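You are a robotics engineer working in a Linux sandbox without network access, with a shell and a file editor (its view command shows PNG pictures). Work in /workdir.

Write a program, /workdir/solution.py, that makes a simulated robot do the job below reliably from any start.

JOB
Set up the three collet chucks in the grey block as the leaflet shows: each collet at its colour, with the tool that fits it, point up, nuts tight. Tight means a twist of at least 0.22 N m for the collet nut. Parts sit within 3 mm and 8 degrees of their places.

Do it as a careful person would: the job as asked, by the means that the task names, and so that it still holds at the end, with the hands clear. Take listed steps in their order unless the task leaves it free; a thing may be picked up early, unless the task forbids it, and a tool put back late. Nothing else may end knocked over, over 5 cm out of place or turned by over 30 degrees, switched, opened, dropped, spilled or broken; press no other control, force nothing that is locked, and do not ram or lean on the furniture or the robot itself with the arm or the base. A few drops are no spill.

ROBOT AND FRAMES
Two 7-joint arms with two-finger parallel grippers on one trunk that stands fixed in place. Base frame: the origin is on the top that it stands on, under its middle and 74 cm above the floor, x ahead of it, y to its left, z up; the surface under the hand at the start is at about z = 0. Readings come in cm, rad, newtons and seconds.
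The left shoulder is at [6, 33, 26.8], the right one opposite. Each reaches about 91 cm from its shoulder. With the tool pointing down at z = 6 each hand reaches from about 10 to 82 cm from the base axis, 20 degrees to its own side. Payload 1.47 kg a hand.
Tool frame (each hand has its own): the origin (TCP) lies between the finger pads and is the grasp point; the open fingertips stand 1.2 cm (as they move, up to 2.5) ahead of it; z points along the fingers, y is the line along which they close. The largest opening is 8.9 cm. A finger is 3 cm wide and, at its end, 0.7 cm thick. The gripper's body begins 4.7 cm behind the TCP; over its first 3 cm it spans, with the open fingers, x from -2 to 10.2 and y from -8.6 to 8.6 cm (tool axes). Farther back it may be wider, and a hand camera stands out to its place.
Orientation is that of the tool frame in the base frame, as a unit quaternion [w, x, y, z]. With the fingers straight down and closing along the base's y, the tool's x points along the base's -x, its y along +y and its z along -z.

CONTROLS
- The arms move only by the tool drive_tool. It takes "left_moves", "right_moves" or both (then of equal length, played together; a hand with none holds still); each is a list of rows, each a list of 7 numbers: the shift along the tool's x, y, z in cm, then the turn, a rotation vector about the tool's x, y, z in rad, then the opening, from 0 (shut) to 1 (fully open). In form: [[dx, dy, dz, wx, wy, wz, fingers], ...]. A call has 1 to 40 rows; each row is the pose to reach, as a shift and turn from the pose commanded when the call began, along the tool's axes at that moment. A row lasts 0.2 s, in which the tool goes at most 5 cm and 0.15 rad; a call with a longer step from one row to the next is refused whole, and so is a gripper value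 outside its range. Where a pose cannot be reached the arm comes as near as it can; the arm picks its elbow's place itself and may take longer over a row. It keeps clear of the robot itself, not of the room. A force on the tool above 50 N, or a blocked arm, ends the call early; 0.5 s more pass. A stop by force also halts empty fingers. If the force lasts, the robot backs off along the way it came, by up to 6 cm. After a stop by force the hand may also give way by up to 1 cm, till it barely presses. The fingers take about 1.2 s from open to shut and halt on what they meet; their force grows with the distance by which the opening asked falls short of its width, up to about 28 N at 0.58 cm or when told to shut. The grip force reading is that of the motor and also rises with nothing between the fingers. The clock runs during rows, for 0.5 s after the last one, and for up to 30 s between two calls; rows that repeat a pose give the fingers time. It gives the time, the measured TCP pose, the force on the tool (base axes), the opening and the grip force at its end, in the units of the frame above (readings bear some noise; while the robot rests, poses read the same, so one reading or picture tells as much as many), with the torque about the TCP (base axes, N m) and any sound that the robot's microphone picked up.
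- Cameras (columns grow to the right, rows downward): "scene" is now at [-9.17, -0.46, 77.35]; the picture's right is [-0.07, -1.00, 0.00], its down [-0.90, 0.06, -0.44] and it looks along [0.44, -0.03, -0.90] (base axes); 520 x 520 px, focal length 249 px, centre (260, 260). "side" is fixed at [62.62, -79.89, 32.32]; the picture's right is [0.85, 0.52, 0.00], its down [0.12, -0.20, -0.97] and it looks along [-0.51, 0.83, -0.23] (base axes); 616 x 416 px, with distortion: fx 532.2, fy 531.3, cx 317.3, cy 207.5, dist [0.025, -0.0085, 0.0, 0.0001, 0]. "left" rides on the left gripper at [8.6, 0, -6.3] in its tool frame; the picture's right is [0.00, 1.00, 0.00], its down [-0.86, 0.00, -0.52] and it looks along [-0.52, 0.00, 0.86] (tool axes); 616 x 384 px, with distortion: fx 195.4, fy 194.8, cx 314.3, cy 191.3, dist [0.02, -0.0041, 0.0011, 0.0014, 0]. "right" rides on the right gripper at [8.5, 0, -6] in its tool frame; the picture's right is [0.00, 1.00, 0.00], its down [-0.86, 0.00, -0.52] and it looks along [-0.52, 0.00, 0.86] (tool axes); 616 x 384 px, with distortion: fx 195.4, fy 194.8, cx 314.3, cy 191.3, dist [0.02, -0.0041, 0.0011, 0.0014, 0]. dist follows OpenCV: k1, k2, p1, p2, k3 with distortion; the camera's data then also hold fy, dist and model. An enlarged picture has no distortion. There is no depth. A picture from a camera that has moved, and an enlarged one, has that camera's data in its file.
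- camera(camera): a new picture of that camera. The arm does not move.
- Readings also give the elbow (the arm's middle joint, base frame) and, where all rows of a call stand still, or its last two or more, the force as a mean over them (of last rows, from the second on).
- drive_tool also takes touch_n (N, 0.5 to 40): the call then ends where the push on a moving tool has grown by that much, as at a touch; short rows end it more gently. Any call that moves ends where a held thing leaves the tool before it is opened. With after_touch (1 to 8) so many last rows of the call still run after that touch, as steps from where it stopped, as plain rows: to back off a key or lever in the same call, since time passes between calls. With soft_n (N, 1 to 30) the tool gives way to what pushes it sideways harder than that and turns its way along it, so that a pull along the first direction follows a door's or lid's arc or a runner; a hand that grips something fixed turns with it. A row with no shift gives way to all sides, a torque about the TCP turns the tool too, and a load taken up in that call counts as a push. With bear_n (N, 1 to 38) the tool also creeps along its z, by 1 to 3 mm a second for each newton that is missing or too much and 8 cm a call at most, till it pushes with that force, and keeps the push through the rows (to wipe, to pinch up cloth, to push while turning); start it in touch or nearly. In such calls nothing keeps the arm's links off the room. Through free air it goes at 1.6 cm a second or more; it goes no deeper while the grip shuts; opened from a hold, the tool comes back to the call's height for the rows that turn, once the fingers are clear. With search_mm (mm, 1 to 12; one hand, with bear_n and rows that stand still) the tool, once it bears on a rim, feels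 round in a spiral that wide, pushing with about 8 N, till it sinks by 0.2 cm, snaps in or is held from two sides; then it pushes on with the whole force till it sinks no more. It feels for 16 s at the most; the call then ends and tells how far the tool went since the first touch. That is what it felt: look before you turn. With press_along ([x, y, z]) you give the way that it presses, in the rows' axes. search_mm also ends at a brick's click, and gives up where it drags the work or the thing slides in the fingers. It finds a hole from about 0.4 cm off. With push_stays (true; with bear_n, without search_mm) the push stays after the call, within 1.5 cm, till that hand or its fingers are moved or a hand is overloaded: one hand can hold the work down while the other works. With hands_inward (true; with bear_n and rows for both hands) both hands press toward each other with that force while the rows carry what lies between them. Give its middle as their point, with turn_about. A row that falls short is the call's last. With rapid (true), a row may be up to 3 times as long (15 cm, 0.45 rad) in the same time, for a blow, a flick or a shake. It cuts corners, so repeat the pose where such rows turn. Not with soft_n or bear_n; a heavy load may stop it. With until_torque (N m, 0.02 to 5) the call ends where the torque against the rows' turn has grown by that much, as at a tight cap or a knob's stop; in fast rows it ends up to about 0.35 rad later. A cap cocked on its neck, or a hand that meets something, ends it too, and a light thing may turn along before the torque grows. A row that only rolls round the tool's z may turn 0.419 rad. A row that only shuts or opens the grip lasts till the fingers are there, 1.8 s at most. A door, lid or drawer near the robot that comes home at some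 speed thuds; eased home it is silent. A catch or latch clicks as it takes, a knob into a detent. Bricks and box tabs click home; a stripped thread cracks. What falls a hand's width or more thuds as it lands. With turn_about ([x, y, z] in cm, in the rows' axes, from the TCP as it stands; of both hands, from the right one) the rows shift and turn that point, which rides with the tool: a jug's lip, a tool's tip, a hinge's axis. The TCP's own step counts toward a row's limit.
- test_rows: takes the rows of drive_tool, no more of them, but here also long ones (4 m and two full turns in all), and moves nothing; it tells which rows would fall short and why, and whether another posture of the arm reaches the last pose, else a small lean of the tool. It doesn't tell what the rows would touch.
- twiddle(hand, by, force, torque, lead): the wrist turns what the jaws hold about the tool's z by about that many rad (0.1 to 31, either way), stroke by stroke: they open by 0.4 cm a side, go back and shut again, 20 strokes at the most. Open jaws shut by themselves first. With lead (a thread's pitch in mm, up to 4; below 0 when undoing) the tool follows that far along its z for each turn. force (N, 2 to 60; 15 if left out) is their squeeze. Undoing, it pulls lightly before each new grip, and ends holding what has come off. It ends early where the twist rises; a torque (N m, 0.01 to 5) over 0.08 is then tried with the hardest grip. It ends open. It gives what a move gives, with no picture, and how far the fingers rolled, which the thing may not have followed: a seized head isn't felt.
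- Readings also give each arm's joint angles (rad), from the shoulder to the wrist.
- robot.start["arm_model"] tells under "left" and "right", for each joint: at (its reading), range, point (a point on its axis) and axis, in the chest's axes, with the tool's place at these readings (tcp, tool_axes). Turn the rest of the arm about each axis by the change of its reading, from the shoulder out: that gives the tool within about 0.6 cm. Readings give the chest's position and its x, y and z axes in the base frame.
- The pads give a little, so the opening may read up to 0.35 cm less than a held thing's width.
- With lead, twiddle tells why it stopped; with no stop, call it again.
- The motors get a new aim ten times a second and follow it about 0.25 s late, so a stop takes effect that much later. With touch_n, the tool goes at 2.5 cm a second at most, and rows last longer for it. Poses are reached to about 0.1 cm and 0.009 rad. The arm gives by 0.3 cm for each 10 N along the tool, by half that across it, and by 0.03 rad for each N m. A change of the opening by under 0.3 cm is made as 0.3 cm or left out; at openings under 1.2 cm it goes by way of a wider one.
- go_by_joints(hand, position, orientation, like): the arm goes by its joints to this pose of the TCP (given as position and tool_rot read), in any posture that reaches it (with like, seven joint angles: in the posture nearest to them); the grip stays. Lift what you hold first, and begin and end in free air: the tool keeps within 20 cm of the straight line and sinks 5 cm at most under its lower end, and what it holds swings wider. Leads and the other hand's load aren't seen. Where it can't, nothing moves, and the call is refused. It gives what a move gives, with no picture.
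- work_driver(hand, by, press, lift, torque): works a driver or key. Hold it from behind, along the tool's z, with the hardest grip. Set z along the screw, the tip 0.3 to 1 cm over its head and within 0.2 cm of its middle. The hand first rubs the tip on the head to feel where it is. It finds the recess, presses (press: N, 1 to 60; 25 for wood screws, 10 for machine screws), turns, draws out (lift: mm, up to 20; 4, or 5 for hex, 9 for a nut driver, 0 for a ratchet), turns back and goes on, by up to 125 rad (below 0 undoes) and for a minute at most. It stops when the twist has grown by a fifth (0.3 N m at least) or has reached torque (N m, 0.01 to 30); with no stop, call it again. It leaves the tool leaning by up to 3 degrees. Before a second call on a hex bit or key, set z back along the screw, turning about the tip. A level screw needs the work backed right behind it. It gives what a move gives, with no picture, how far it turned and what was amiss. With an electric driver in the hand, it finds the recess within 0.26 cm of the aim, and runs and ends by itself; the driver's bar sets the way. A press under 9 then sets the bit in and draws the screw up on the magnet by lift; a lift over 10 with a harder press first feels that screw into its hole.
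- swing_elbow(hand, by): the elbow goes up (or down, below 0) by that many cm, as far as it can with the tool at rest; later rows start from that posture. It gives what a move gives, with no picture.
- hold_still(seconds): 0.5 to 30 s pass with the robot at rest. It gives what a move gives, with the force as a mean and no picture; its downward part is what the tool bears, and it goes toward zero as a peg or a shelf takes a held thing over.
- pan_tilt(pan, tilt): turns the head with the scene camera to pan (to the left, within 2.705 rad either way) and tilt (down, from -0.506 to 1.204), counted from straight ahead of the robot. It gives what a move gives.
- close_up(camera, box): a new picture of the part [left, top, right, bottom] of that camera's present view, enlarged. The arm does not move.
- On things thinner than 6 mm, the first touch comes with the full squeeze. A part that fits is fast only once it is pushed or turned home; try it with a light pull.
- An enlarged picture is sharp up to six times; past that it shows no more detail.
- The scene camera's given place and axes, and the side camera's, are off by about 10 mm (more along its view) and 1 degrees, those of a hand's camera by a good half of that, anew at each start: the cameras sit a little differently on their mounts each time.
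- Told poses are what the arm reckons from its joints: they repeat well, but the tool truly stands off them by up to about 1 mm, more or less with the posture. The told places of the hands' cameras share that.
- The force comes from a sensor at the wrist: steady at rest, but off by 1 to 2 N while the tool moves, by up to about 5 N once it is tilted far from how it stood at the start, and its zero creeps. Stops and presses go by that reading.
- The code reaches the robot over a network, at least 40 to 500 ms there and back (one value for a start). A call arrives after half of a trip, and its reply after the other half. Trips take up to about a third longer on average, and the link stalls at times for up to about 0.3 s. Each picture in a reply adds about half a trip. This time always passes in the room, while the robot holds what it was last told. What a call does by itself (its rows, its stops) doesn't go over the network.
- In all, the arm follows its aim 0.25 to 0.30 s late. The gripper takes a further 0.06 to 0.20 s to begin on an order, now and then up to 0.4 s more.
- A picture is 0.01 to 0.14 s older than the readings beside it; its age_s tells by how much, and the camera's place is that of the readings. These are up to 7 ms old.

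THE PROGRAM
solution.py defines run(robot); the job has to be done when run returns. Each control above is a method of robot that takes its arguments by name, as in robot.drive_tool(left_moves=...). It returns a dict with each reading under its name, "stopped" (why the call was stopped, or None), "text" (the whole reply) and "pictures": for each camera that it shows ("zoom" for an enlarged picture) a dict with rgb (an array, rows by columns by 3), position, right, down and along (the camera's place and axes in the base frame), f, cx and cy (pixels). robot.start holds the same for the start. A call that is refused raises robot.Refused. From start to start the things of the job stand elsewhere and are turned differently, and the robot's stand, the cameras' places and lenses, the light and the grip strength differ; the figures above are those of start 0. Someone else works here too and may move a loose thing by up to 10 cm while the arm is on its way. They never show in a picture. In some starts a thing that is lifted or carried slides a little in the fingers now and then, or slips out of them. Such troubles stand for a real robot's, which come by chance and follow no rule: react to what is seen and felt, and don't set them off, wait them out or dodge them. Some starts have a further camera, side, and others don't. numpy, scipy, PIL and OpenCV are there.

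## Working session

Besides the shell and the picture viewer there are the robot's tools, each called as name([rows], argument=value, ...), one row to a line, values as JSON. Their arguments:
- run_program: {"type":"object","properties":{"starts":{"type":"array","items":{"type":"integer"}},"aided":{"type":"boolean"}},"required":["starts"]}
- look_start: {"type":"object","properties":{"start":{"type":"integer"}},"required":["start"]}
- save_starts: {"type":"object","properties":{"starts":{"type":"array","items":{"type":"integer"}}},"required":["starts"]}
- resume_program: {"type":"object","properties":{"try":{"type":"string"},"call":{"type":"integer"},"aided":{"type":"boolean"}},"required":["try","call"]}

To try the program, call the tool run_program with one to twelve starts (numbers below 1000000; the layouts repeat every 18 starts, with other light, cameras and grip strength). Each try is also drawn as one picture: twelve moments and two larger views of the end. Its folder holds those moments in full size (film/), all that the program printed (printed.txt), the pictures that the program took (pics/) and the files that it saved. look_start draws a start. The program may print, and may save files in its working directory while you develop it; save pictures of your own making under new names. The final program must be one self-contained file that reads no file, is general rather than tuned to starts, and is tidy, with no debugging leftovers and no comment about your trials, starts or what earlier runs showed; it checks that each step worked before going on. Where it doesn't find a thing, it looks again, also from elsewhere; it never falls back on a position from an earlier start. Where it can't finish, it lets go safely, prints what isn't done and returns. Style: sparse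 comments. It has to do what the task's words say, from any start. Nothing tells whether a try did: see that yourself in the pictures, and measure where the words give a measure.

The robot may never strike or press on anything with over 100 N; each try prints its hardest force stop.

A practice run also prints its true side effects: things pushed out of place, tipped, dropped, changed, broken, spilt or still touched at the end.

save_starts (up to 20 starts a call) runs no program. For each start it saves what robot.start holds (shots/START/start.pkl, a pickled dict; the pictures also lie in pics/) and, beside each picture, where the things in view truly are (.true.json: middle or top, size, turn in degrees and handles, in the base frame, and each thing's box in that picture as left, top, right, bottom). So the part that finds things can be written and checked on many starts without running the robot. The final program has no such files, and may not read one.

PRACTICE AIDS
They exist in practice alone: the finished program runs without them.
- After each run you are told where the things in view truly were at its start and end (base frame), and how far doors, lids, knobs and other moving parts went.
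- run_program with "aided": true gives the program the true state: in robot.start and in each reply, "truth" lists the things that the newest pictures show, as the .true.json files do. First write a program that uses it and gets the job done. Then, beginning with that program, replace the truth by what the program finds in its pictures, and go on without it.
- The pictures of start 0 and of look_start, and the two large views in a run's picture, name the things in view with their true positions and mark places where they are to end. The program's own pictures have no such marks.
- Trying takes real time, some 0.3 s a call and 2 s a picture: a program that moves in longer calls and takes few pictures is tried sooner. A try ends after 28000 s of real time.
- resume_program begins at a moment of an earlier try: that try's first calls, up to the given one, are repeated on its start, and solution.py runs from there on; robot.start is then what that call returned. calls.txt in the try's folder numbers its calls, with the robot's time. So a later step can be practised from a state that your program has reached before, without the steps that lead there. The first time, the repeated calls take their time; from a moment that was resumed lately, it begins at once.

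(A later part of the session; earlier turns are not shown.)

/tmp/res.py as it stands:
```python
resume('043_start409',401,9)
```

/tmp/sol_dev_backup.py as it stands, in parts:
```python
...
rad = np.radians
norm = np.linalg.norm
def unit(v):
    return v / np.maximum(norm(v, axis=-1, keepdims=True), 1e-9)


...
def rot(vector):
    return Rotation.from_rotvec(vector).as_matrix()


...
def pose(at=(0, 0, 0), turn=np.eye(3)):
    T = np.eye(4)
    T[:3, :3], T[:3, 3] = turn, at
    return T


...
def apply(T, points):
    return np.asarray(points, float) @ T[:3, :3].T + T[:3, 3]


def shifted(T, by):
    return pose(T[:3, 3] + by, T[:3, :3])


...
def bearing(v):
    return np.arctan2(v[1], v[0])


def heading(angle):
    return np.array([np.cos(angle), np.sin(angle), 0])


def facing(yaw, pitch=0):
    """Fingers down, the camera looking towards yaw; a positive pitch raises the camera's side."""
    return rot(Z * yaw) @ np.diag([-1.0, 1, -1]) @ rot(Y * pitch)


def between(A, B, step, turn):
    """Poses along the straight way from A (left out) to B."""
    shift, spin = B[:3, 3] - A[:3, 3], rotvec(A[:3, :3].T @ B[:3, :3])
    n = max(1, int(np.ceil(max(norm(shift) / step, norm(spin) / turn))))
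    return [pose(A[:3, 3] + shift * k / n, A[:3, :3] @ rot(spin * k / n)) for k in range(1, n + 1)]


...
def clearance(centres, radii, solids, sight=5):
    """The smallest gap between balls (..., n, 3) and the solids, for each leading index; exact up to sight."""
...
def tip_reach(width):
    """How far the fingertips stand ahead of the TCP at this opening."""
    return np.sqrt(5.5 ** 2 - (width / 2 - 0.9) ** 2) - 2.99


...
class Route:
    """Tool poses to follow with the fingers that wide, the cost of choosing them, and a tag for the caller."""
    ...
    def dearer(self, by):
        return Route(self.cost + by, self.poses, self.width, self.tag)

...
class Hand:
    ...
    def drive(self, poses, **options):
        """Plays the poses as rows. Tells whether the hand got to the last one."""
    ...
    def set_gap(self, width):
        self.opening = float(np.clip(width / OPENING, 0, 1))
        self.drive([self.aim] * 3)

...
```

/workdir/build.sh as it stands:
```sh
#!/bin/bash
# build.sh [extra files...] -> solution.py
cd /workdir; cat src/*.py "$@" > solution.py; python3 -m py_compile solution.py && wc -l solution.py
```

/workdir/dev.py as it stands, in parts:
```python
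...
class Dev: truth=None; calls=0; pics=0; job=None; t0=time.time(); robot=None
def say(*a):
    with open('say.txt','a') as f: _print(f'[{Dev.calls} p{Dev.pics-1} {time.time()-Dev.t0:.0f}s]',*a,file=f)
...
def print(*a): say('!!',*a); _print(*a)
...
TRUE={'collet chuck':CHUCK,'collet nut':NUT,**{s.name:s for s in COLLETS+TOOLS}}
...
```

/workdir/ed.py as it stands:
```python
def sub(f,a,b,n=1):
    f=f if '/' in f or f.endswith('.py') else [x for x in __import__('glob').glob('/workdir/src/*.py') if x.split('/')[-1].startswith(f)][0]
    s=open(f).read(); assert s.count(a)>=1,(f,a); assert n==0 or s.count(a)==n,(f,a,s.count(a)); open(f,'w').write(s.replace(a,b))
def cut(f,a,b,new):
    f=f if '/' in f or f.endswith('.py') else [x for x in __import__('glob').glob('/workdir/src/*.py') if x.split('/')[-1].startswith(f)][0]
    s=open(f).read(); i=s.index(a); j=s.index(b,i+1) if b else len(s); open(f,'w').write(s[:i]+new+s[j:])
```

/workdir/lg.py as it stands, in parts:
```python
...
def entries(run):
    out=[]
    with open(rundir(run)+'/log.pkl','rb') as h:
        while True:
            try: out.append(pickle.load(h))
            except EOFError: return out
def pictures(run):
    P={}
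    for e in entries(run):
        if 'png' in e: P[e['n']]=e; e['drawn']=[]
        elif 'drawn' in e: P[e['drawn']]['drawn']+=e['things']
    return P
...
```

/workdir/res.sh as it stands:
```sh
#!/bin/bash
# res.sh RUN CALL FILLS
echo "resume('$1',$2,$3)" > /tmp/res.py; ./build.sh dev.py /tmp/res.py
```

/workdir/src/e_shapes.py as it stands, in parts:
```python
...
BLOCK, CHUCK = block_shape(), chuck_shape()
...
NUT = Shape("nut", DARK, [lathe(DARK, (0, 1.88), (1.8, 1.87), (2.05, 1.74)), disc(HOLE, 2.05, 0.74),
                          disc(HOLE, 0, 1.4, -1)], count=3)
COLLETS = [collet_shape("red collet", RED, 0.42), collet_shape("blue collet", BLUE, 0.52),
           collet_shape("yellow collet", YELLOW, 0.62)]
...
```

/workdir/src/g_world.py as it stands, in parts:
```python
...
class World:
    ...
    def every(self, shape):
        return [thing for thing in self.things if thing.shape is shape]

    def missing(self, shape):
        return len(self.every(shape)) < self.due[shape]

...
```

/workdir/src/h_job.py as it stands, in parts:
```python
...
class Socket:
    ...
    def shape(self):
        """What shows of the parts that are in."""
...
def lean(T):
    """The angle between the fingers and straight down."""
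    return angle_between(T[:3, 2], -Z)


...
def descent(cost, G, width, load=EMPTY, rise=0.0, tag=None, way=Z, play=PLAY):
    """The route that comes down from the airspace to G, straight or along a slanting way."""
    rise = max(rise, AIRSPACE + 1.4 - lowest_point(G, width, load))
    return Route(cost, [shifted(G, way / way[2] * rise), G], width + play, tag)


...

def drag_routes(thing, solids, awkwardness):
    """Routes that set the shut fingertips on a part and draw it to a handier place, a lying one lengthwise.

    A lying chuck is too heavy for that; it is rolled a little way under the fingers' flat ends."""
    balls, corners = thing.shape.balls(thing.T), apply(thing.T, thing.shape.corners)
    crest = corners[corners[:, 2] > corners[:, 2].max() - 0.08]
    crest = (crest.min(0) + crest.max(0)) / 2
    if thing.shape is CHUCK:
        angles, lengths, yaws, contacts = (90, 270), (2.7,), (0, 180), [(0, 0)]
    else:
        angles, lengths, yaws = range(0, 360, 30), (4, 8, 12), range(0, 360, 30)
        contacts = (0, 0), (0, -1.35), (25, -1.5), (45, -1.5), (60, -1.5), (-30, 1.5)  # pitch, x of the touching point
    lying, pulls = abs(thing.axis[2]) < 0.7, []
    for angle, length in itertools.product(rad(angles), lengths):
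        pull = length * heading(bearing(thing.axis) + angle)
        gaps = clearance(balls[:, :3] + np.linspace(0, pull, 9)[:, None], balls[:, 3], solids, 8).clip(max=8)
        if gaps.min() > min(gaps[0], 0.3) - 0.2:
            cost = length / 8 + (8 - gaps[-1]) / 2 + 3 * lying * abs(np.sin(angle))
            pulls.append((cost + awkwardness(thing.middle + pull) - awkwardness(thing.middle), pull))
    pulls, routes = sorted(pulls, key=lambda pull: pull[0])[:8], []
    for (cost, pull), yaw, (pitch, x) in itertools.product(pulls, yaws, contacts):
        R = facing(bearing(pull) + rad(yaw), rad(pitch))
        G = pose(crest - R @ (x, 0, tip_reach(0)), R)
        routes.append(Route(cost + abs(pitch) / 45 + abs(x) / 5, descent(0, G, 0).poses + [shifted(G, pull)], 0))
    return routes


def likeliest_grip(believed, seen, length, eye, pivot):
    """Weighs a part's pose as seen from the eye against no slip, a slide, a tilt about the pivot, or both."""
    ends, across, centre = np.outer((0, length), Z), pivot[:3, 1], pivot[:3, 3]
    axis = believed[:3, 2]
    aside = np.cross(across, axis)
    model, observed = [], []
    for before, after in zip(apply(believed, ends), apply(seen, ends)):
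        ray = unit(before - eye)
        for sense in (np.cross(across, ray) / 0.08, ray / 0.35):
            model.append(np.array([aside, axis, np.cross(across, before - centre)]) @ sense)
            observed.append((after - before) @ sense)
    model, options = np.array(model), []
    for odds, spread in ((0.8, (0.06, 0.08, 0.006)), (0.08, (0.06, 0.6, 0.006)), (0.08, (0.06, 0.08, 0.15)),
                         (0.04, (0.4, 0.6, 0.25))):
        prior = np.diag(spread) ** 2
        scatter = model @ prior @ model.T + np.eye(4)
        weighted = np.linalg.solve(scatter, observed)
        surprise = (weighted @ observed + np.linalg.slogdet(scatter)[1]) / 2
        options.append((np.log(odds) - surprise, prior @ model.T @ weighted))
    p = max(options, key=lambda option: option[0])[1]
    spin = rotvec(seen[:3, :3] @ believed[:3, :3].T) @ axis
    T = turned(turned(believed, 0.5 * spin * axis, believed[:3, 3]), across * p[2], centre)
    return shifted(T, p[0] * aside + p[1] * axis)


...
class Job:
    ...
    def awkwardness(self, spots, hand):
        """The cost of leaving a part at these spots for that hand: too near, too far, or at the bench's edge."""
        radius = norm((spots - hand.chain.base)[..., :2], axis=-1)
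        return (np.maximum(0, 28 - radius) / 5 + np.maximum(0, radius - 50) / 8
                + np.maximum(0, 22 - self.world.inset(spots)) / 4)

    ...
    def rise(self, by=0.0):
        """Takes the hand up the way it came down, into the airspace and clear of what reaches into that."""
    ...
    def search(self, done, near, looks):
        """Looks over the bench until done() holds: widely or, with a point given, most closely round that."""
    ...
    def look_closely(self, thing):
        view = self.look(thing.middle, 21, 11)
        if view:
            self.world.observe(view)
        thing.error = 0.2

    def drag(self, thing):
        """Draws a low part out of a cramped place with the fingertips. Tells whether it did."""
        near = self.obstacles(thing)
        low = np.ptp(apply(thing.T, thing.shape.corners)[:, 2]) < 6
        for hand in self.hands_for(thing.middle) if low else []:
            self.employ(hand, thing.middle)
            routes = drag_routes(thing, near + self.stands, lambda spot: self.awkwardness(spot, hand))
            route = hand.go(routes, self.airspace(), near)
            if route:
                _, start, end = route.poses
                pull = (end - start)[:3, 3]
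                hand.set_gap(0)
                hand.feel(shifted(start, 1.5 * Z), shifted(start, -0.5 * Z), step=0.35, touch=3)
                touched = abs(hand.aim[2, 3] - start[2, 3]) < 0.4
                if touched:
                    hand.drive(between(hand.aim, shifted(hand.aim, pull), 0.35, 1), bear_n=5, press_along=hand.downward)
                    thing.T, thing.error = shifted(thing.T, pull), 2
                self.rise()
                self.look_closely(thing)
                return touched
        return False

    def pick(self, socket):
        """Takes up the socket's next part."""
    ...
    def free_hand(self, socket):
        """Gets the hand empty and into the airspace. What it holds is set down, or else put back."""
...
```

```bash
cd /workdir && tail -22 runs/055_start468/say.txt | cut -c1-220; python3 - <<'E'
from ed import *
sub('h','''        routes.append(Route(cost + abs(pitch) / 45 + abs(x) / 5, descent(0, G, 0).poses + [shifted(G, pull)], 0))
''','''        for way in (Z, Z - G[:3, 2] * (1, 1, 0))[:1 + (pitch != 0)]:
            poses = descent(0, G, 0, way=way).poses + [shifted(G, pull)]
            routes.append(Route(cost + abs(pitch) / 45 + abs(x) / 5 + norm(way - Z) / 3, poses, 0, way))
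''')
sub('h','''                pull = (end - start)[:3, 3]
                hand.set_gap(0)''','''                pull, self.way_up = (end - start)[:3, 3], route.tag
                hand.set_gap(0)''')
E
export OMP_NUM_THREADS=1 OPENBLAS_NUM_THREADS=1; python3 t12.py 055_468 90 | cut -c1-130; python3 t12.py 055_474 38 | cut -c1-130
```

```text
[1025 p171 1821s] go approach left FAILED
[1027 p171 1822s] go approach right FAILED
[1030 p171 1825s] go look right [ 25.1 -26.4  16.9] yaw -0 pitch 30 cost 2.3
[1031 p172 1826s] observe eye [ 20. -26.  27.] missing []
[1031 p172 1826s] !! yellow: the nut could not be gripped where it was
[1031 p172 1826s] go approach right FAILED
[1034 p172 1830s] go approach left FAILED
[1034 p172 1830s] go approach left FAILED
[1036 p172 1831s] go approach right FAILED
[1036 p172 1831s] go approach right FAILED
[1038 p172 1832s] go approach left FAILED
[1038 p172 1833s] go approach left FAILED
[1040 p172 1834s] go approach right FAILED
[1043 p172 1840s] go drag right [ 21.6 -34.5   6.2] yaw 12 pitch 60 cost 4.7
[1045 p172 1844s]  feel False tcp [ 13.57 -25.63   6.26] foot None F [-0.7, 0.2, 2.5] w 0.0
[1049 p172 1848s] go look right [ 27.5 -35.2  14.5] yaw -0 pitch 15 cost 1.7
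[1051 p173 1850s] observe eye [ 20. -35.  23.] missing []
[1051 p173 1850s] DRAG True nut [('collet nut', [27.0, 2.5, 10.7], 0), ('collet nut', [27.0, -5.0, 10.6], 0), ('collet nut', [12.7, -25.9, 1.8], 90)]
[1051 p173 1850s] !! yellow: the nut could not be gripped where it was
[1051 p173 1850s] !! Stopped: the nut could not be set in at yellow.
[1054 p173 1854s] !! Not done: nut at yellow, tightening at yellow.
[1054 p173 1854s] end
nut [ 12.34 -26.05   1.88] [ 0.24 -0.97  0.  ]
right 960 148 Counter({45: 60, 30: 52, 60: 36})
   0 cost 5.0 lean 60 dir -16 pull [-2.89 11.65] q [ 1.5  -0.85 -1.55  2.55 -0.24  1.66 -2.32] way True
   0 cost 5.0 lean 60 dir -16 pull [-1.93  7.76] q [ 1.5  -0.87 -1.56  2.55 -0.26  1.66 -2.3 ] way True
   0 cost 5.1 lean 60 dir -16 pull [2.21 7.69] q [ 1.5  -0.8  -1.55  2.55 -0.22  1.65 -2.35] way True
   16 cost 6.7 lean 30 dir 44 pull [-2.89 11.65] q [ 0.15 -0.78  0.64  2.83  0.31  1.53 -0.35] way True
   16 cost 6.8 lean 30 dir 74 pull [-2.89 11.65] q [ 1.91 -0.9  -0.78  2.83 -0.46  1.62  0.35] way True
   16 cost 6.8 lean 30 dir 44 pull [-2.89 11.65] q [ 1.64 -0.91 -0.83  2.82 -0.41  1.58  0.55] way True
   32 cost 5.7 lean 60 dir -16 pull [11.53 -3.32] q [ 1.49 -0.69 -1.54  2.56 -0.16  1.63 -2.44] way True
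   32 cost 6.3 lean 45 dir 44 pull [-2.89 11.65] q [ 2.02 -0.64 -1.21  2.6  -0.33  1.63 -2.64] way True
   32 cost 7.2 lean 30 dir 44 pull [-1.93  7.76] q [ 0.09 -0.81  0.7   2.83  0.34  1.54 -0.39] way True
   48 cost 6.1 lean 60 dir -16 pull [ 8.33 -8.64] q [ 1.5  -0.77 -1.55  2.55 -0.21  1.64 -2.38] way True
   48 cost 6.7 lean 45 dir 44 pull [-1.93  7.76] q [ 2.07 -0.72 -1.25  2.59 -0.37  1.66 -2.58] way True
   48 cost 7.2 lean 45 dir 74 pull [-1.93  7.76] q [ 2.31 -0.57 -1.12  2.62 -0.38  1.65 -2.82] way True
   64 cost 6.5 lean 60 dir -16 pull [-0.96  3.88] q [ 1.5  -0.89 -1.56  2.55 -0.26  1.67 -2.29] way True
   64 cost 6.6 lean 60 dir 74 pull [-0.96  3.88] q [-0.24 -0.72  1.45  2.64  0.25  1.7   2.49] way True
   64 cost 7.4 lean 60 dir 14 pull [ 8.33 -8.64] q [-1.32 -0.56  1.68  2.42  0.38  1.81  2.79] way True
   80 cost 6.6 lean 60 dir -16 pull [1.11 3.84] q [ 1.5  -0.85 -1.55  2.55 -0.25  1.66 -2.32] way True
   80 cost 6.9 lean 60 dir 74 pull [-0.96  3.88] q [-0.51 -0.71  1.67  2.41  0.26  1.74  2.51] way True
   80 cost 6.9 lean 60 dir 74 pull [1.11 3.84] q [-0.23 -0.69  1.44  2.64  0.24  1.69  2.51] way True
   96 cost 7.1 lean 60 dir 14 pull [1.11 3.84] q [ 1.79 -0.73 -1.43  2.66 -0.23  1.67 -2.46] way True
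   96 cost 8.1 lean 45 dir 14 pull [11.53 -3.32] q [ 1.46 -0.54 -1.05  2.66 -0.16  1.54 -2.65] way True
   96 cost 8.1 lean 30 dir 44 pull [11.53 -3.32] q [-0.06 -0.91  0.84  2.82  0.43  1.6  -0.51] way True
   112 cost 7.4 lean 60 dir 14 pull [1.11 3.84] q [ 2.05 -0.71 -1.65  2.44 -0.24  1.72 -2.49] way True
   112 cost 8.5 lean 45 dir 14 pull [ 8.33 -8.64] q [-0.81 -0.71  1.19  2.62  0.47  1.72  2.74] way True
   112 cost 8.5 lean 30 dir 44 pull [ 8.33 -8.64] q [-0.12 -0.97  0.89  2.81  0.47  1.63 -0.56] way True
   128 cost 8.2 lean 45 dir 14 pull [-0.96  3.88] q [ 1.4  -0.48 -0.98  2.66 -0.12  1.53 -2.7 ] way True
   128 cost 8.2 lean 45 dir 14 pull [-0.96  3.88] q [ 1.7  -0.88 -1.27  2.64 -0.37  1.64 -2.35] way True
   128 cost 8.2 lean 45 dir 44 pull [-0.96  3.88] q [ 2.09 -0.75 -1.27  2.59 -0.39  1.67 -2.55] way True
   144 cost 8.9 lean 45 dir 74 pull [1.11 3.84] q [-0.09 -0.75  1.24  2.62  0.32  1.62  2.49] way True
   144 cost 9.7 lean 30 dir 44 pull [1.11 3.84] q [ 0.02 -0.85  0.77  2.82  0.39  1.57 -0.44] way True
   144 cost 9.7 lean 45 dir 74 pull [1.11 3.84] q [ 0.25 -0.41  0.91  2.64  0.11  1.54  2.79] way True
left 960 9 Counter({60: 9})
   0 cost 6.4 lean 60 dir 74 pull [-1.93  7.76] q [ 2.3   0.19 -1.03  2.45  2.17  0.72 -2.46] way True
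   0 cost 7.4 lean 60 dir 74 pull [-1.93  7.76] q [ 1.36  0.1  -0.07  2.43  2.17  0.6  -2.56] way True
   0 cost 7.7 lean 60 dir 74 pull [-0.96  3.88] q [ 2.13  0.15 -0.85  2.45  2.17  0.68 -2.49] way True
red collet [ 11.96 -26.68   1.  ] [-0.72 -0.7   0.  ]
right 960 0 Counter()
left 960 0 Counter()
```

```bash
cd /workdir && python3 - <<'E'
from ed import *
sub('h','''    crest = (crest.min(0) + crest.max(0)) / 2
''','''    crest, lead = (crest.min(0) + crest.max(0)) / 2, 0.35 * np.ptp(crest @ thing.axis) * thing.axis
''')
sub('h','''        G = pose(crest - R @ (x, 0, tip_reach(0)), R)
''','''        G = pose(crest + lead * (unit(pull) @ thing.axis) - R @ (x, 0, tip_reach(0)), R)
''')
sub('h','''draw it to a handier place, a lying one lengthwise.''','''draw it to a handier place, a lying one by its front end.''')
E
export OMP_NUM_THREADS=1 OPENBLAS_NUM_THREADS=1; python3 t12.py 055_474 38 | cut -c1-130 | head -20;  python3 t11.py 1 "[2,3,10,11,13,18,26]"; python3 t11.py 3 "[6,10]"; python3 t11.py 2 "[1,2,16,21,36,37]"
```

```text
red collet [ 11.96 -26.68   1.  ] [-0.72 -0.7   0.  ]
right 960 6 Counter({45: 6})
   0 cost 10.5 lean 45 dir 104 pull [1.1  3.85] q [ 0.34 -0.87  1.23  2.69  0.32  1.58  2.31] way True
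   0 cost 10.6 lean 45 dir 104 pull [1.1  3.85] q [ 0.63 -0.52  0.93  2.7   0.08  1.51  2.63] way True
   0 cost 11.5 lean 45 dir 104 pull [2.2  7.69] q [ 0.38 -0.79  1.19  2.69  0.27  1.56  2.37] way True
left 960 0 Counter()
FAIL seed 3 layout 14 red collet at [  9.2 -25. ] yaw 156 near stand 1.2 drags 0 35s
FAIL seed 10 layout 13 yellow collet at [ 6.9 -3.2] yaw 49 near stand 1.2 drags 0 25s
ok 5 of 7 with drags 5

ok 2 of 2 with drags 2

ok 6 of 6 with drags 6
```

```bash
cd /workdir; python3 - <<'E'
from lg import *
for r,ps in (('055_468',(88,89)),('055_474',(37,38)),('055_475',(24,25)),('055_476',(142,))):
    P=pictures(r); print(r,[(p,P[p]['calls'],P[p]['tag']) for p in ps],[e['checkpoint'] for e in entries(r) if 'checkpoint' in e])
E
./res.sh 055_start468 477 3
```

```text
055_468 [(88, 466, 'look right'), (89, 477, 'look right')] [55, 92, 109, 183, 202, 295, 313, 333, 369, 386, 403, 413, 429, 439, 645, 833]
055_474 [(37, 188, 'look right'), (38, 201, 'look right')] [55, 85, 106, 151, 244, 263, 280, 386]
055_475 [(24, 99, 'look left'), (25, 123, 'look right')] [27, 61, 92, 969, 1909]
055_476 [(142, 629, 'examine left')] [23, 41, 88, 144, 160, 254, 271, 287, 514, 537, 632, 668, 678, 694, 704, 758]
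2380 solution.py
```

resume_program(try="055_start468", call=477, aided=true)

```text
start 468: the program ran to its end; ended at 1397 s after 82 calls; force stops 0; side effects: collet blue was dropped, not set down; chuck nut was dropped, not set down; chuck reamer was dropped, not set down; chuck was dropped, not set down; picture: runs/056_start468/film.png
truly, at the start (base frame, cm): collet chuck middle [14.3, 20.5, 4.8], turned -136.0 degrees; red collet middle [25.8, -27.0, 1.7], turned 135.0 degrees; gold drill middle [45.8, -33.1, 4.9], turned -95.0 degrees; collet chuck middle [22.0, 19.7, 4.8], turned 158.0 degrees; blue collet middle [19.3, -36.3, 1.7], turned 56.0 degrees; silver reamer middle [45.4, -37.9, 4.9], turned -95.0 degrees; collet chuck middle [20.7, 10.9, 2.2], turned 33.0 degrees; yellow collet middle [7.5, -14.3, 1.7], turned 96.0 degrees; black tap middle [46.2, -28.4, 4.9], turned -95.0 degrees; collet nut middle [17.9, -19.4, 1.0], turned 176.0 degrees; collet nut middle [37.6, -26.4, 1.0], turned 49.0 degrees; collet nut middle [28.3, -34.3, 1.0], turned -47.0 degrees; collet chuck leaflet middle [53.6, 1.2, 13.3], turned -106.0 degrees; chuck carrier block middle [30.5, 24.0, 2.7], turned -90.0 degrees; drill block middle [45.8, -33.1, 1.5], turned -95.0 degrees
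truly, at the end (base frame, cm): 
yellow: the nut could not be gripped where it was
yellow: the fingers met something at the nut
yellow: the nut could not be gripped where it was
All three chucks are set up.
```

```bash
cd /workdir; ls runs | tail -3; grep -v "refine grey\|observe" runs/056_start468/say.txt | cut -c1-230 | tail -60
```

```text
055_start478
055_start479
056_start468
[477 p-1 676s] ===== fill yellow 3
[478 p-1 676s] go approach right FAILED
[480 p-1 679s] go approach left FAILED
[480 p-1 679s] go approach left FAILED
[482 p-1 680s] go approach right FAILED
[482 p-1 680s] go approach right FAILED
[484 p-1 681s] go approach left FAILED
[484 p-1 681s] go approach left FAILED
[486 p-1 682s] go approach right FAILED
[488 p-1 685s] go look right [ 18.1 -16.4  11.9] yaw 60 pitch 30 cost 2.4
[489 p0 686s] !! yellow: the nut could not be gripped where it was
[490 p0 688s] go approach right FAILED
[492 p0 690s] go approach left FAILED
[492 p0 690s] go approach left FAILED
[494 p0 691s] go approach right FAILED
[494 p0 692s] go approach right FAILED
[496 p0 694s] go approach left FAILED
[496 p0 694s] go approach left FAILED
[499 p0 697s] TEST (row 1: the arm would meet the robot's body; short by 13.1 cm and 0.297 rad; another posture of the arm reaches the last pose)
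[503 p0 699s] go approach right [ 15.7 -32.9   3. ] yaw -0 pitch 60 cost 4.8
[507 p2 704s]  refine nut sup 0.66 [ 14.43 -32.76   2.05] 
[508 p2 705s]  feel False tcp [ 16.64 -32.79   4.52] foot None F [-1.0, 0.8, 2.0] w 5.27
[508 p2 705s] !! yellow: the fingers met something at the nut
[509 p2 706s] go approach right FAILED
[511 p2 708s] go approach left FAILED
[511 p2 709s] go approach left FAILED
[513 p2 709s] go approach right FAILED
[513 p2 710s] go approach right FAILED
[515 p2 712s] go approach left FAILED
[515 p2 713s] go approach left FAILED
[518 p2 716s] TEST (row 20: the arm would meet the robot's body; short by 1.7 cm and 0.0 rad; no clear posture reaches the last pose from here)
[519 p2 716s] TEST (row 1: the arm would meet the robot's body; short by 11.5 cm and 0.262 rad; no clear posture reaches the last pose from here)
[520 p2 717s] TEST (row 1: the arm would meet the robot's body; short by 11.5 cm and 0.262 rad; no clear posture reaches the last pose from here)
[520 p2 717s] go approach right FAILED
[520 p2 717s] go drag right FAILED
[522 p2 720s] go drag left FAILED
[522 p2 720s] DRAG False nut []
[522 p2 720s] !! yellow: the nut could not be gripped where it was
[525 p2 724s] go look left [ 27.4 -12.6  19.4] yaw 60 pitch 45 cost 3.5
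[531 p3 732s] go approach right [ 37.5 -26.4   2.9] yaw 45 pitch 0 cost 0.1
[535 p5 737s]  refine nut sup 0.87 [ 37.65 -26.36   0.  ] 
[540 p5 744s] go insert right [ 27.  -12.5  14. ] yaw 89 pitch -0 cost 0.0
[541 p6 744s]  fit nut sup 0.96 foot [ 27.02 -12.45  18.75] d [-0.06 -0.01  0.07] deg [ 0.2 -0.2  0. ]
[541 p6 744s]  GRIP prior  | post 
[541 p6 744s]  fit stack sup 0.53 foot [ 27.05 -12.4   -0.  ] d [0.01 0.1  0.  ] deg [ 0.   0.  -0.2]
[542 p6 749s]  feel False tcp [ 27.05 -12.44  13.01] foot [ 27.05 -12.44  10.08] F [-0.7, 0.2, 1.0] w 3.76
[545 p7 751s]  SIGHT True nut sup 0.95 dz 0.05 
[545 p7 751s] ===== tighten yellow 4
[547 p7 752s] go twist right [ 27.  -12.4  13. ] yaw 90 pitch 0 cost 0.0
[549 p8 753s]  fit stack sup 0.74 foot [ 27.07 -12.47  -0.  ] d [ 0.02 -0.04  0.  ] deg [ 0.   0.  -0.7]
[551 p8 793s] twiddle [27.05, -12.43, 12.49] 2.971 24] fingers rolled: 16.93 strokes: 6
[552 p8 808s] STOPPED twiddle the twist at the wrist rose to the torque asked for 8.87 5.56
[552 p8 808s] twiddle [26.98, -12.42, 12.48] 1.22 24] fingers rolled: 1.902 strokes: 3 stopped: the twist at the wrist rose to the torque asked for
[555 p9 810s]  SIGHT False nut sup 0.90 dz 0.07 
[557 p9 813s] !! All three chucks are set up.
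[557 p9 813s] end
```

View /workdir/runs/056_start468/film.png

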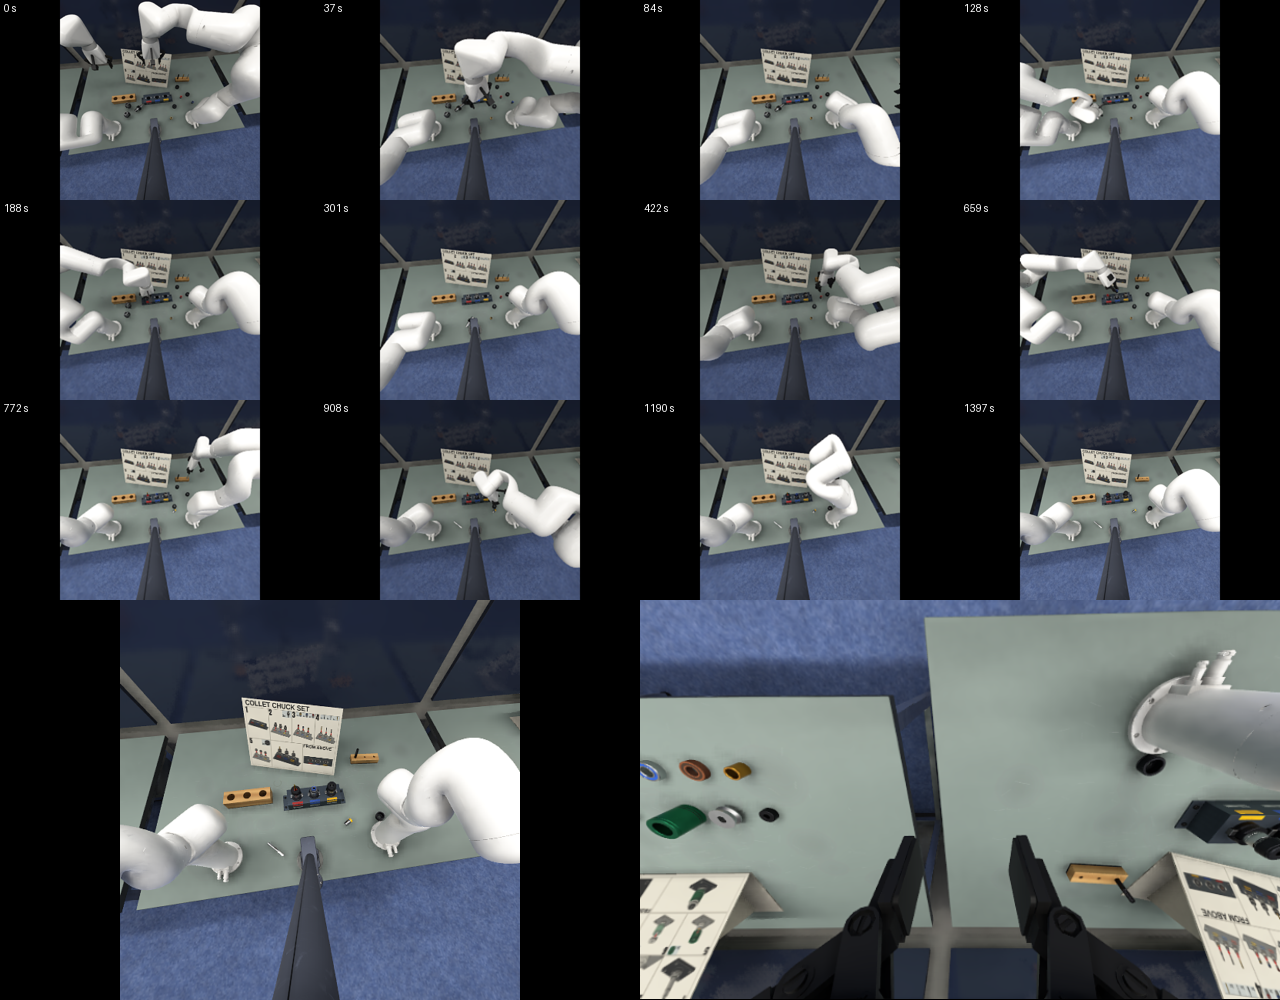

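```bash
cd /workdir; python3 - <<'E'
from ed import *
cut('h','def drag_routes(','def likeliest_grip(','''def drag_routes(thing, solids, awkwardness):
    """Routes that set the shut fingertips on a part and draw it to a handier place, a lying one by its front end.

    A lying chuck is too heavy for that; it is rolled a little way under the fingers' flat ends."""
    balls, corners = thing.shape.balls(thing.T), apply(thing.T, thing.shape.corners)
    crest = corners[corners[:, 2] > corners[:, 2].max() - 0.08]
    crest, lead = (crest.min(0) + crest.max(0)) / 2, 0.35 * np.ptp(crest @ thing.axis) * thing.axis
    angles, lengths, yaws, contacts = (90, 270), (2.7,), (0, 180), [(0 * Z, 0 * Z)]  # the hand's lean, the edge used
    if thing.shape is not CHUCK:
        angles, lengths, yaws = range(0, 360, 30), (4, 8, 12), range(0, 360, 30)
        contacts += [(0 * Z, -1.35 * X)] + [(pitch * Y, -1.5 * np.sign(pitch) * X) for pitch in (25, 45, 60, -30)]
        contacts += [(roll * X, 0.69 * np.sign(roll) * Y) for roll in (50, -50)]
    lying, pulls = abs(thing.axis[2]) < 0.7, []
    for angle, length in itertools.product(rad(angles), lengths):
        pull = length * heading(bearing(thing.axis) + angle)
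        gaps = clearance(balls[:, :3] + np.linspace(0, pull, 9)[:, None], balls[:, 3], solids, 8).clip(max=8)
        if gaps.min() > min(gaps[0], 0.3) - 0.2:
            cost = length / 8 + (8 - gaps[-1]) / 2 + 3 * lying * abs(np.sin(angle))
            pulls.append((cost + awkwardness(thing.middle + pull) - awkwardness(thing.middle), pull))
    pulls, routes = sorted(pulls, key=lambda pull: pull[0])[:8], []
    for (cost, pull), yaw, (tilt, edge) in itertools.product(pulls, yaws, contacts):
        R = facing(bearing(pull) + rad(yaw)) @ rot(rad(tilt))
        G = pose(crest + lead * (unit(pull) @ thing.axis) - R @ (edge + tip_reach(0) * Z), R)
        for way in (Z, Z - G[:3, 2] * (1, 1, 0))[:1 + int(tilt.any())]:
            poses = descent(0, G, 0, way=way).poses + [shifted(G, pull)]
            routes.append(Route(cost + norm(tilt) / 45 + norm(edge) / 5 + norm(way - Z) / 3, poses, 0, way))
    return routes


''')
E
export OMP_NUM_THREADS=1 OPENBLAS_NUM_THREADS=1; python3 - <<'E'
from lg import *
for t,e in ((50*X,.69*Y),(-50*X,-.69*Y),(45*Y,-1.5*X)):
    R=facing(0)@rot(rad(t)); print('edge z',(R@e)[2])
E
sed -i 's/print(.  .,k,.cost/print("  ",k,"roll %.0f"%np.degrees(np.arcsin(G[2,1])),'"'"'cost/' t12.py; python3 t12.py 056_468 2 | cut -c1-130 | head -24; python3 t12.py 055_474 38 | cut -c1-130 | head -12
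```

```text
edge z -0.5285706657520948
edge z -0.5285706657520948
edge z -1.0606601717798214
nut [ 14.51 -32.86   1.02] [ 0. -0. -1.]
right 1344 30 Counter({50: 30})
   0 roll -50 cost 3.5 lean 50 dir -0 pull [12.  0.] q [ 0.13 -0.31 -0.13  2.75 -0.02  1.57 -1.54] way True
   0 roll -50 cost 3.5 lean 50 dir -0 pull [12.  0.] q [ 0.75 -0.42 -0.77  2.75 -0.16  1.59 -1.33] way True
   0 roll -50 cost 3.6 lean 50 dir -0 pull [10.39 -6.  ] q [ 0.03 -0.31 -0.03  2.76 -0.    1.57 -1.56] way True
   16 roll -50 cost 4.2 lean 50 dir -0 pull [ 6.93 -4.  ] q [ 0.07 -0.31 -0.07  2.76 -0.01  1.57 -1.55] way True
   16 roll -50 cost 4.2 lean 50 dir -0 pull [ 6.93 -4.  ] q [ 0.67 -0.39 -0.68  2.75 -0.14  1.59 -1.37] way True
   16 roll -50 cost 4.3 lean 50 dir -0 pull [  6.   -10.39] q [ 0.28 -0.07 -0.27  2.52 -0.01  1.57 -1.55] way True
left 1344 15 Counter({50: 15})
red collet [ 11.96 -26.68   1.  ] [-0.72 -0.7   0.  ]
right 1344 16 Counter({50: 10, 45: 6})
   0 roll -50 cost 8.4 lean 50 dir 104 pull [2.87 2.78] q [ 2.12 -0.49 -0.63  2.82 -0.38  1.64 -1.55] way True
   0 roll -50 cost 8.4 lean 50 dir 104 pull [2.87 2.78] q [ 1.57 -0.41 -0.06  2.84 -0.24  1.57 -1.75] way True
   0 roll -50 cost 8.6 lean 50 dir 104 pull [2.87 2.78] q [ 2.22 -0.19 -0.64  2.6  -0.25  1.57 -1.63] way True
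left 1344 5 Counter({50: 5})
   0 roll -50 cost 9.8 lean 50 dir 104 pull [2.87 2.78] q [ 0.53  0.15  0.92  2.37 -2.44  0.26  0.87] way True
   0 roll -50 cost 10.5 lean 50 dir 104 pull [1.1  3.85] q [ 0.5   0.16  0.95  2.37 -2.43  0.27  0.85] way True
   0 roll -50 cost 10.6 lean 50 dir 104 pull [2.87 2.78] q [ 1.19  0.1   0.26  2.34 -2.54  0.2   1.05] way True
```

```bash
cd /workdir && cat x_drag.py; cat x_roll.py | head -40
```

```text
def do(job):
    w=job.world
    job.search(lambda: not any(w.missing(s) for s in w.due), None, 10)
    def dr(pickthing):
        t=pickthing(); job.look_closely(t); t=pickthing(); a=t.middle
        say('BEFORE',t.shape.name,[(x['centre'],x['tilt'],x['yaw']) for x in Dev.truth if TRUE.get(x['name']) is t.shape and norm(x['centre']-a)<3]); job.drag(t); say('EXPECTED',t.middle)
    def near(shape,p): return lambda:min(w.every(shape),key=lambda t:norm(t.middle-p))
    for shape in (NUT,COLLETS[1],COLLETS[2]): dr(near(shape,(32,-48,0)))
    dr(near(CHUCK,(28,5,0)))
    for k in (0,2):
        s=job.sockets[k]; s.filled=2
        try: job.pick(s); job.free_hand(s)
        except Trouble as e: print(e); continue
        dr(near(TOOLS[k],(0,0,0)))
Job.do=do
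_dv=Hand.drive
def dv(h,poses,**o):
    r=_dv(h,poses,**o)
    if 'bear_n' in o: say('BEAR',r,h.T[:3,3],h.readings[h.name+'_ft_force'],poses[-1][:3,3])
    return r
Hand.drive=dv
def _do(job):
    w=job.world
    job.search(lambda: not any(w.missing(shape) for shape in w.due), None, 10)
    for k in range(3):
        t=next(t for t in w.every(CHUCK) if not t.upright)
        if t.error>.2: job.look_closely(t); t=next(t for t in w.every(CHUCK) if not t.upright)
        a=t.middle; r=job.drag(t); t=next((t for t in w.every(CHUCK) if not t.upright),None)
        print('rolled',r,a,t and t.middle,t and t.axis)
Job.do=_do
```

```bash
cd /workdir && cat > x_drag2.py <<'E'
MODE=[None]
_dr=drag_routes
def drag_routes(thing,solids,awk):
    R=_dr(thing,solids,awk); m=MODE[0]
    def kind(r):
        G=r.poses[1]; 
        if abs(G[2,1])>.5: return 'roll'
        if lean(G)>.1: return 'p%d'%round(np.degrees(lean(G)))
        return 'flat' if norm((G[:3,3]-thing.middle)[:2]@G[:2,0])<.3 else 'edge'
    ahead=lambda r:-r.poses[1][:2,2]@unit((r.poses[2]-r.poses[1])[:2,3])
    return [r.dearer(-2*ahead(r)+3*abs(norm((r.poses[2]-r.poses[1])[:3,3])-8)) for r in R if kind(r)==m]
_gr=grip_routes
def grip_routes(thing,cramped): return [r for r in _gr(thing,cramped) if .6<lean(r.poses[1])<.9]
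_rr=Job.rest_routes
Job.rest_routes=lambda j,s,t,grip,w:[r for r in _rr(j,s,t,grip,w) if abs((r.poses[1]@grip)[2,2])<.3]
def do(job):
    w=job.world
    job.search(lambda: not any(w.missing(s) for s in w.due), None, 10)
    def tr(t): return min([(norm(x['centre']-t.middle),x['centre'],x['tilt']) for x in Dev.truth if TRUE.get(x['name']) is t.shape] or [(0,None,None)])[1:]
    def dr(shape,p,modes):
        for m in modes:
            if w.missing(shape): job.search(lambda: not w.missing(shape),np.array(p,float),4)
            near=lambda:min(w.every(shape),key=lambda t:norm(t.middle-p))
            try:
                job.look_closely(near()); t=near(); a=tr(t); m0=t.middle; MODE[0]=m; r=job.drag(t); p=t.middle
                say('RESULT',shape.name,m,r,'from',a,'pull',(t.middle-m0)[:2],'to',tr(t))
            except (Trouble,ValueError) as e: say('RESULT',shape.name,m,'error',e); job.rise()
    dr(NUT,(32,-50,0),['roll','p60','edge'])
    dr(COLLETS[2],(35,-42,0),['roll','roll','p60','edge'])
    for k,st,modes in ((0,2,['roll','edge','p60']),(1,3,['roll','roll'])):
        s=job.sockets[k]; s.filled=st
        try: job.pick(s); t=job.hand.held; job.free_hand(s)
        except Trouble as e: print(e); continue
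        dr(t.shape,t.middle,modes)
Job.do=do
E
./build.sh dev.py x_drag2.py
```

```text
2414 solution.py
```

run_program(starts=[490], aided=true)

```text
start 490: the program ran to its end; ended at 498 s after 202 calls; force stops 0; side effects: none; picture: runs/057_start490/film.png
truly, at the start (base frame, cm): collet chuck middle [47.1, 5.4, 4.8], turned 158.0 degrees; red collet middle [13.0, -49.7, 1.7], turned -122.0 degrees; gold drill middle [44.3, -54.2, 4.9], turned -103.0 degrees; collet chuck middle [28.6, 5.1, 2.2], turned -72.0 degrees; blue collet middle [35.0, -56.5, 1.7], turned 89.0 degrees; silver reamer middle [43.2, -58.9, 4.9], turned -103.0 degrees; collet chuck middle [26.4, -4.9, 2.2], turned 56.0 degrees; yellow collet middle [34.8, -41.6, 1.7], turned 64.0 degrees; black tap middle [45.3, -49.5, 4.9], turned -103.0 degrees; collet nut middle [17.5, -39.9, 1.0], turned -19.0 degrees; collet nut middle [31.9, -50.6, 1.0], turned -83.0 degrees; collet nut middle [40.4, -66.3, 1.0], turned -118.0 degrees; collet chuck leaflet middle [57.6, -23.9, 13.3], turned -92.0 degrees; chuck carrier block middle [17.9, 7.5, 2.7], turned -68.0 degrees; drill block middle [44.3, -54.2, 1.5], turned -103.0 degrees
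truly, at the end (base frame, cm): collet chuck middle [47.1, 5.4, 4.8], turned 158.0 degrees; red collet middle [13.0, -49.7, 1.7], turned -122.0 degrees; gold drill middle [44.2, -54.2, 4.9], turned -103.0 degrees; collet chuck middle [28.6, 5.1, 2.2], turned -72.0 degrees; blue collet middle [35.0, -56.5, 1.7], turned 89.0 degrees; silver reamer middle [43.2, -58.9, 4.9], turned -103.0 degrees; collet chuck middle [26.4, -4.9, 2.2], turned 56.0 degrees; yellow collet middle [28.9, -45.7, 1.0], turned 146.0 degrees; black tap middle [45.3, -49.5, 4.9], turned -103.0 degrees; collet nut middle [24.1, -52.1, 1.0], turned -18.0 degrees; collet nut middle [21.4, -65.2, 1.0], turned -87.0 degrees; collet nut middle [40.4, -66.3, 1.0], turned -118.0 degrees
Not done: gold drill at red, nut at red, nut at blue, chuck at yellow, yellow collet at yellow, black tap at yellow, nut at yellow, tightening at red, tightening at blue, tightening at yellow.
```

```bash
cd /workdir; grep "RESULT\|go drag\|!!\|STOPPED\| feel" runs/057_start490/say.txt | cut -c1-200
```

```text
[30 p8 58s] go drag right [ 24.2 -55.9   4.1] yaw -30 pitch 0 cost 1.5
[32 p8 63s]  feel False tcp [ 31.15 -51.9    4.1 ] foot None F [0.4, 0.0, -0.3] w 0.0
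[38 p9 72s] RESULT nut roll True from ([31.9, -50.6, 1.0], 0) pull [-6.93 -4.  ] to ([25.5, -54.3, 1.0], 0)
[45 p10 80s] go drag right [ 20.7 -62.4   4.6] yaw -120 pitch 60 cost 0.9
[47 p10 84s]  feel False tcp [ 24.73 -55.41   4.24] foot None F [0.8, 1.0, -0.2] w 0.0
[55 p11 95s] RESULT nut p60 True from ([25.5, -54.3, 1.0], 0) pull [-4.   -6.93] to ([21.3, -61.4, 1.0], 0)
[61 p12 103s] go drag right [ 22.4 -66.    4.5] yaw 150 pitch 0 cost 12.8
[63 p12 106s]  feel False tcp [ 22.41 -62.11   4.47] foot None F [0.1, 0.5, 0.9] w 0.0
[69 p13 114s] RESULT nut edge True from ([21.3, -61.4, 1.0], 0) pull [ 0. -4.] to ([21.4, -65.2, 1.0], 0)
[74 p14 121s] go drag right [ 30.1 -49.8   5.5] yaw 150 pitch 0 cost 1.4
[76 p14 125s]  feel False tcp [ 34.05 -42.92   5.33] foot None F [0.4, 0.5, 1.1] w 0.0
[84 p15 134s] RESULT yellow collet roll True from ([34.8, -41.6, 1.7], 0) pull [-4.   -6.93] to ([31.8, -41.5, 1.0], 90)
[89 p16 140s] go drag right [ 26.6 -50.5   4.1] yaw 176 pitch 0 cost 1.8
[91 p16 143s]  feel False tcp [ 31.13 -43.76   3.85] foot None F [0.9, 0.9, 1.3] w 0.0
[97 p17 153s] RESULT yellow collet roll True from ([31.8, -41.5, 1.0], 90) pull [-4.46 -6.64] to ([31.6, -41.8, 1.0], 90)
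[102 p18 160s] go drag right [ 26.4 -50.8   4.5] yaw -94 pitch 60 cost 1.8
[104 p18 164s]  feel False tcp [ 30.83 -44.07   4.42] foot None F [1.0, 0.5, 0.9] w 0.0
[110 p19 172s] RESULT yellow collet p60 True from ([31.6, -41.8, 1.0], 90) pull [-4.42 -6.67] to ([30.9, -42.6, 1.0], 90)
[115 p20 177s] go drag right [ 25.6 -50.1   4.4] yaw -65 pitch 0 cost 1.2
[117 p20 181s]  feel False tcp [ 30.18 -43.61   4.34] foot None F [0.1, 0.9, 1.1] w 0.0
[123 p21 189s] RESULT yellow collet edge True from ([30.9, -42.6, 1.0], 90) pull [-4.56 -6.57] to ([28.9, -45.7, 1.0], 90)
[137 p24 207s]  feel False tcp [ 44.06 -54.89   8.87] foot [ 44.25 -54.14   0.42] F [0.5, 0.8, 0.7] w 0.79
[143 p25 213s] RESULT gold drill roll False from ([44.2, -54.2, 4.9], 0) pull [0. 0.] to ([44.2, -54.2, 4.9], 0)
[146 p26 217s] RESULT gold drill edge False from ([44.2, -54.2, 4.9], 0) pull [0. 0.] to ([44.2, -54.2, 4.9], 0)
[150 p27 224s] RESULT gold drill p60 False from ([44.2, -54.2, 4.9], 0) pull [0. 0.] to ([44.2, -54.2, 4.9], 0)
[166 p30 245s]  feel False tcp [ 17.94 -40.72   3.22] foot [ 17.43 -39.86   0.01] F [0.9, 0.8, 0.9] w 3.71
[176 p31 256s] go drag right [ 21.8 -48.2   4.1] yaw -152 pitch 0 cost 1.4
[178 p31 261s]  feel False tcp [ 18.05 -41.14   4.09] foot None F [1.5, 1.2, 1.3] w 0.0
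[186 p32 274s] RESULT nut roll True from ([17.5, -39.9, 1.0], 0) pull [ 3.73 -7.08] to ([20.5, -45.8, 1.0], 0)
[192 p33 284s] go drag right [ 25.2 -53.9   4.1] yaw 30 pitch 0 cost 1.0
[194 p33 289s]  feel False tcp [ 21.17 -46.95   4.1 ] foot None F [1.3, 0.1, 1.2] w 0.0
[200 p34 300s] RESULT nut roll True from ([20.5, -45.8, 1.0], 0) pull [ 4.   -6.93] to ([24.1, -52.1, 1.0], 0)
[202 p34 303s] !! Not done: gold drill at red, nut at red, nut at blue, chuck at yellow, yellow collet at yellow, black tap at yellow, nut at yellow, tightening at red, tightening at blue, tightening 
```

```bash
cd /workdir && python3 - <<'E'
from ed import *
sub('h','''                    hand.drive(between(hand.aim, shifted(hand.aim, pull), 0.35, 1), bear_n=5, press_along=hand.downward)
''','''                    rows = [hand.aim] * 8 + between(hand.aim, shifted(hand.aim, pull), 0.38, 1)
                    hand.drive(rows, bear_n=5, press_along=hand.downward)
''')
sub('x_drag2.py','if .6<lean(r.poses[1])<.9]','if .6<lean(r.poses[1])<.9 and r.poses[1][2,0]<0]')
sub('x_drag2.py',"    dr(NUT,(32,-50,0),['roll','p60','edge'])\n","")
sub('x_drag2.py',"['roll','roll','p60','edge'])","['roll','roll','p60','edge','p25'])")
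sub('x_drag2.py',"(1,3,['roll','roll'])","(1,3,['roll','roll','roll'])")
E
./build.sh dev.py x_drag2.py
```

```text
2414 solution.py
```

run_program(starts=[490], aided=true)

```text
start 490: the program ran to its end; ended at 563 s after 215 calls; force stops 0; side effects: none; picture: runs/058_start490/film.png
truly, at the start (base frame, cm): collet chuck middle [47.1, 5.4, 4.8], turned 158.0 degrees; red collet middle [13.0, -49.7, 1.7], turned -122.0 degrees; gold drill middle [44.3, -54.2, 4.9], turned -103.0 degrees; collet chuck middle [28.6, 5.1, 2.2], turned -72.0 degrees; blue collet middle [35.0, -56.5, 1.7], turned 89.0 degrees; silver reamer middle [43.2, -58.9, 4.9], turned -103.0 degrees; collet chuck middle [26.4, -4.9, 2.2], turned 56.0 degrees; yellow collet middle [34.8, -41.6, 1.7], turned 64.0 degrees; black tap middle [45.3, -49.5, 4.9], turned -103.0 degrees; collet nut middle [17.5, -39.9, 1.0], turned -19.0 degrees; collet nut middle [31.9, -50.6, 1.0], turned -83.0 degrees; collet nut middle [40.4, -66.3, 1.0], turned -118.0 degrees; collet chuck leaflet middle [57.6, -23.9, 13.3], turned -92.0 degrees; chuck carrier block middle [17.9, 7.5, 2.7], turned -68.0 degrees; drill block middle [44.3, -54.2, 1.5], turned -103.0 degrees
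truly, at the end (base frame, cm): 
Not done: gold drill at red, nut at red, nut at blue, chuck at yellow, yellow collet at yellow, black tap at yellow, nut at yellow, tightening at red, tightening at blue, tightening at yellow.
```

```bash
cd /workdir && grep "RESULT\|!!\|STOPPED" runs/058_start490/say.txt | cut -c1-200
```

```text
[38 p9 75s] RESULT yellow collet roll True from ([34.8, -41.6, 1.7], 0) pull [4.   6.93] to ([35.9, -40.1, 1.0], 90)
[52 p11 98s] RESULT yellow collet roll True from ([35.9, -40.1, 1.0], 90) pull [3.95 6.95] to ([39.5, -33.0, 1.0], 90)
[67 p13 123s] RESULT yellow collet p60 True from ([39.5, -33.0, 1.0], 90) pull [-0.56 -7.98] to ([39.8, -34.1, 1.0], 90)
[82 p15 144s] RESULT yellow collet edge True from ([39.8, -34.1, 1.0], 90) pull [-4.71 -6.47] to ([35.1, -40.4, 1.0], 90)
[96 p17 163s] RESULT yellow collet p25 True from ([35.1, -40.4, 1.0], 90) pull [4.76 6.43] to ([35.4, -40.0, 1.0], 90)
[125 p22 208s] RESULT gold drill roll True from ([20.2, -63.8, 0.4], 90) pull [-5.66 -5.65] to ([14.5, -69.5, 0.4], 90)
[138 p24 227s] RESULT gold drill edge True from ([14.5, -69.5, 0.4], 90) pull [5.65 5.67] to ([20.0, -63.8, 0.4], 90)
[155 p26 251s] RESULT gold drill p60 True from ([20.0, -63.8, 0.4], 90) pull [-5.65 -5.66] to ([14.4, -69.3, 0.4], 90)
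[184 p31 296s] RESULT nut roll True from ([27.7, -63.7, 1.9], 90) pull [-2.03 -7.74] to ([27.2, -65.1, 1.0], 180)
[197 p33 317s] RESULT nut roll True from ([27.2, -65.1, 1.0], 180) pull [ 0. -8.] to ([27.3, -73.0, 1.0], 180)
[213 p35 342s] RESULT nut roll True from ([27.3, -73.0, 1.0], 180) pull [0. 8.] to ([27.3, -65.1, 1.0], 180)
[215 p35 344s] !! Not done: gold drill at red, nut at red, nut at blue, chuck at yellow, yellow collet at yellow, black tap at yellow, nut at yellow, tightening at red, tightening at blue, tightening 
```

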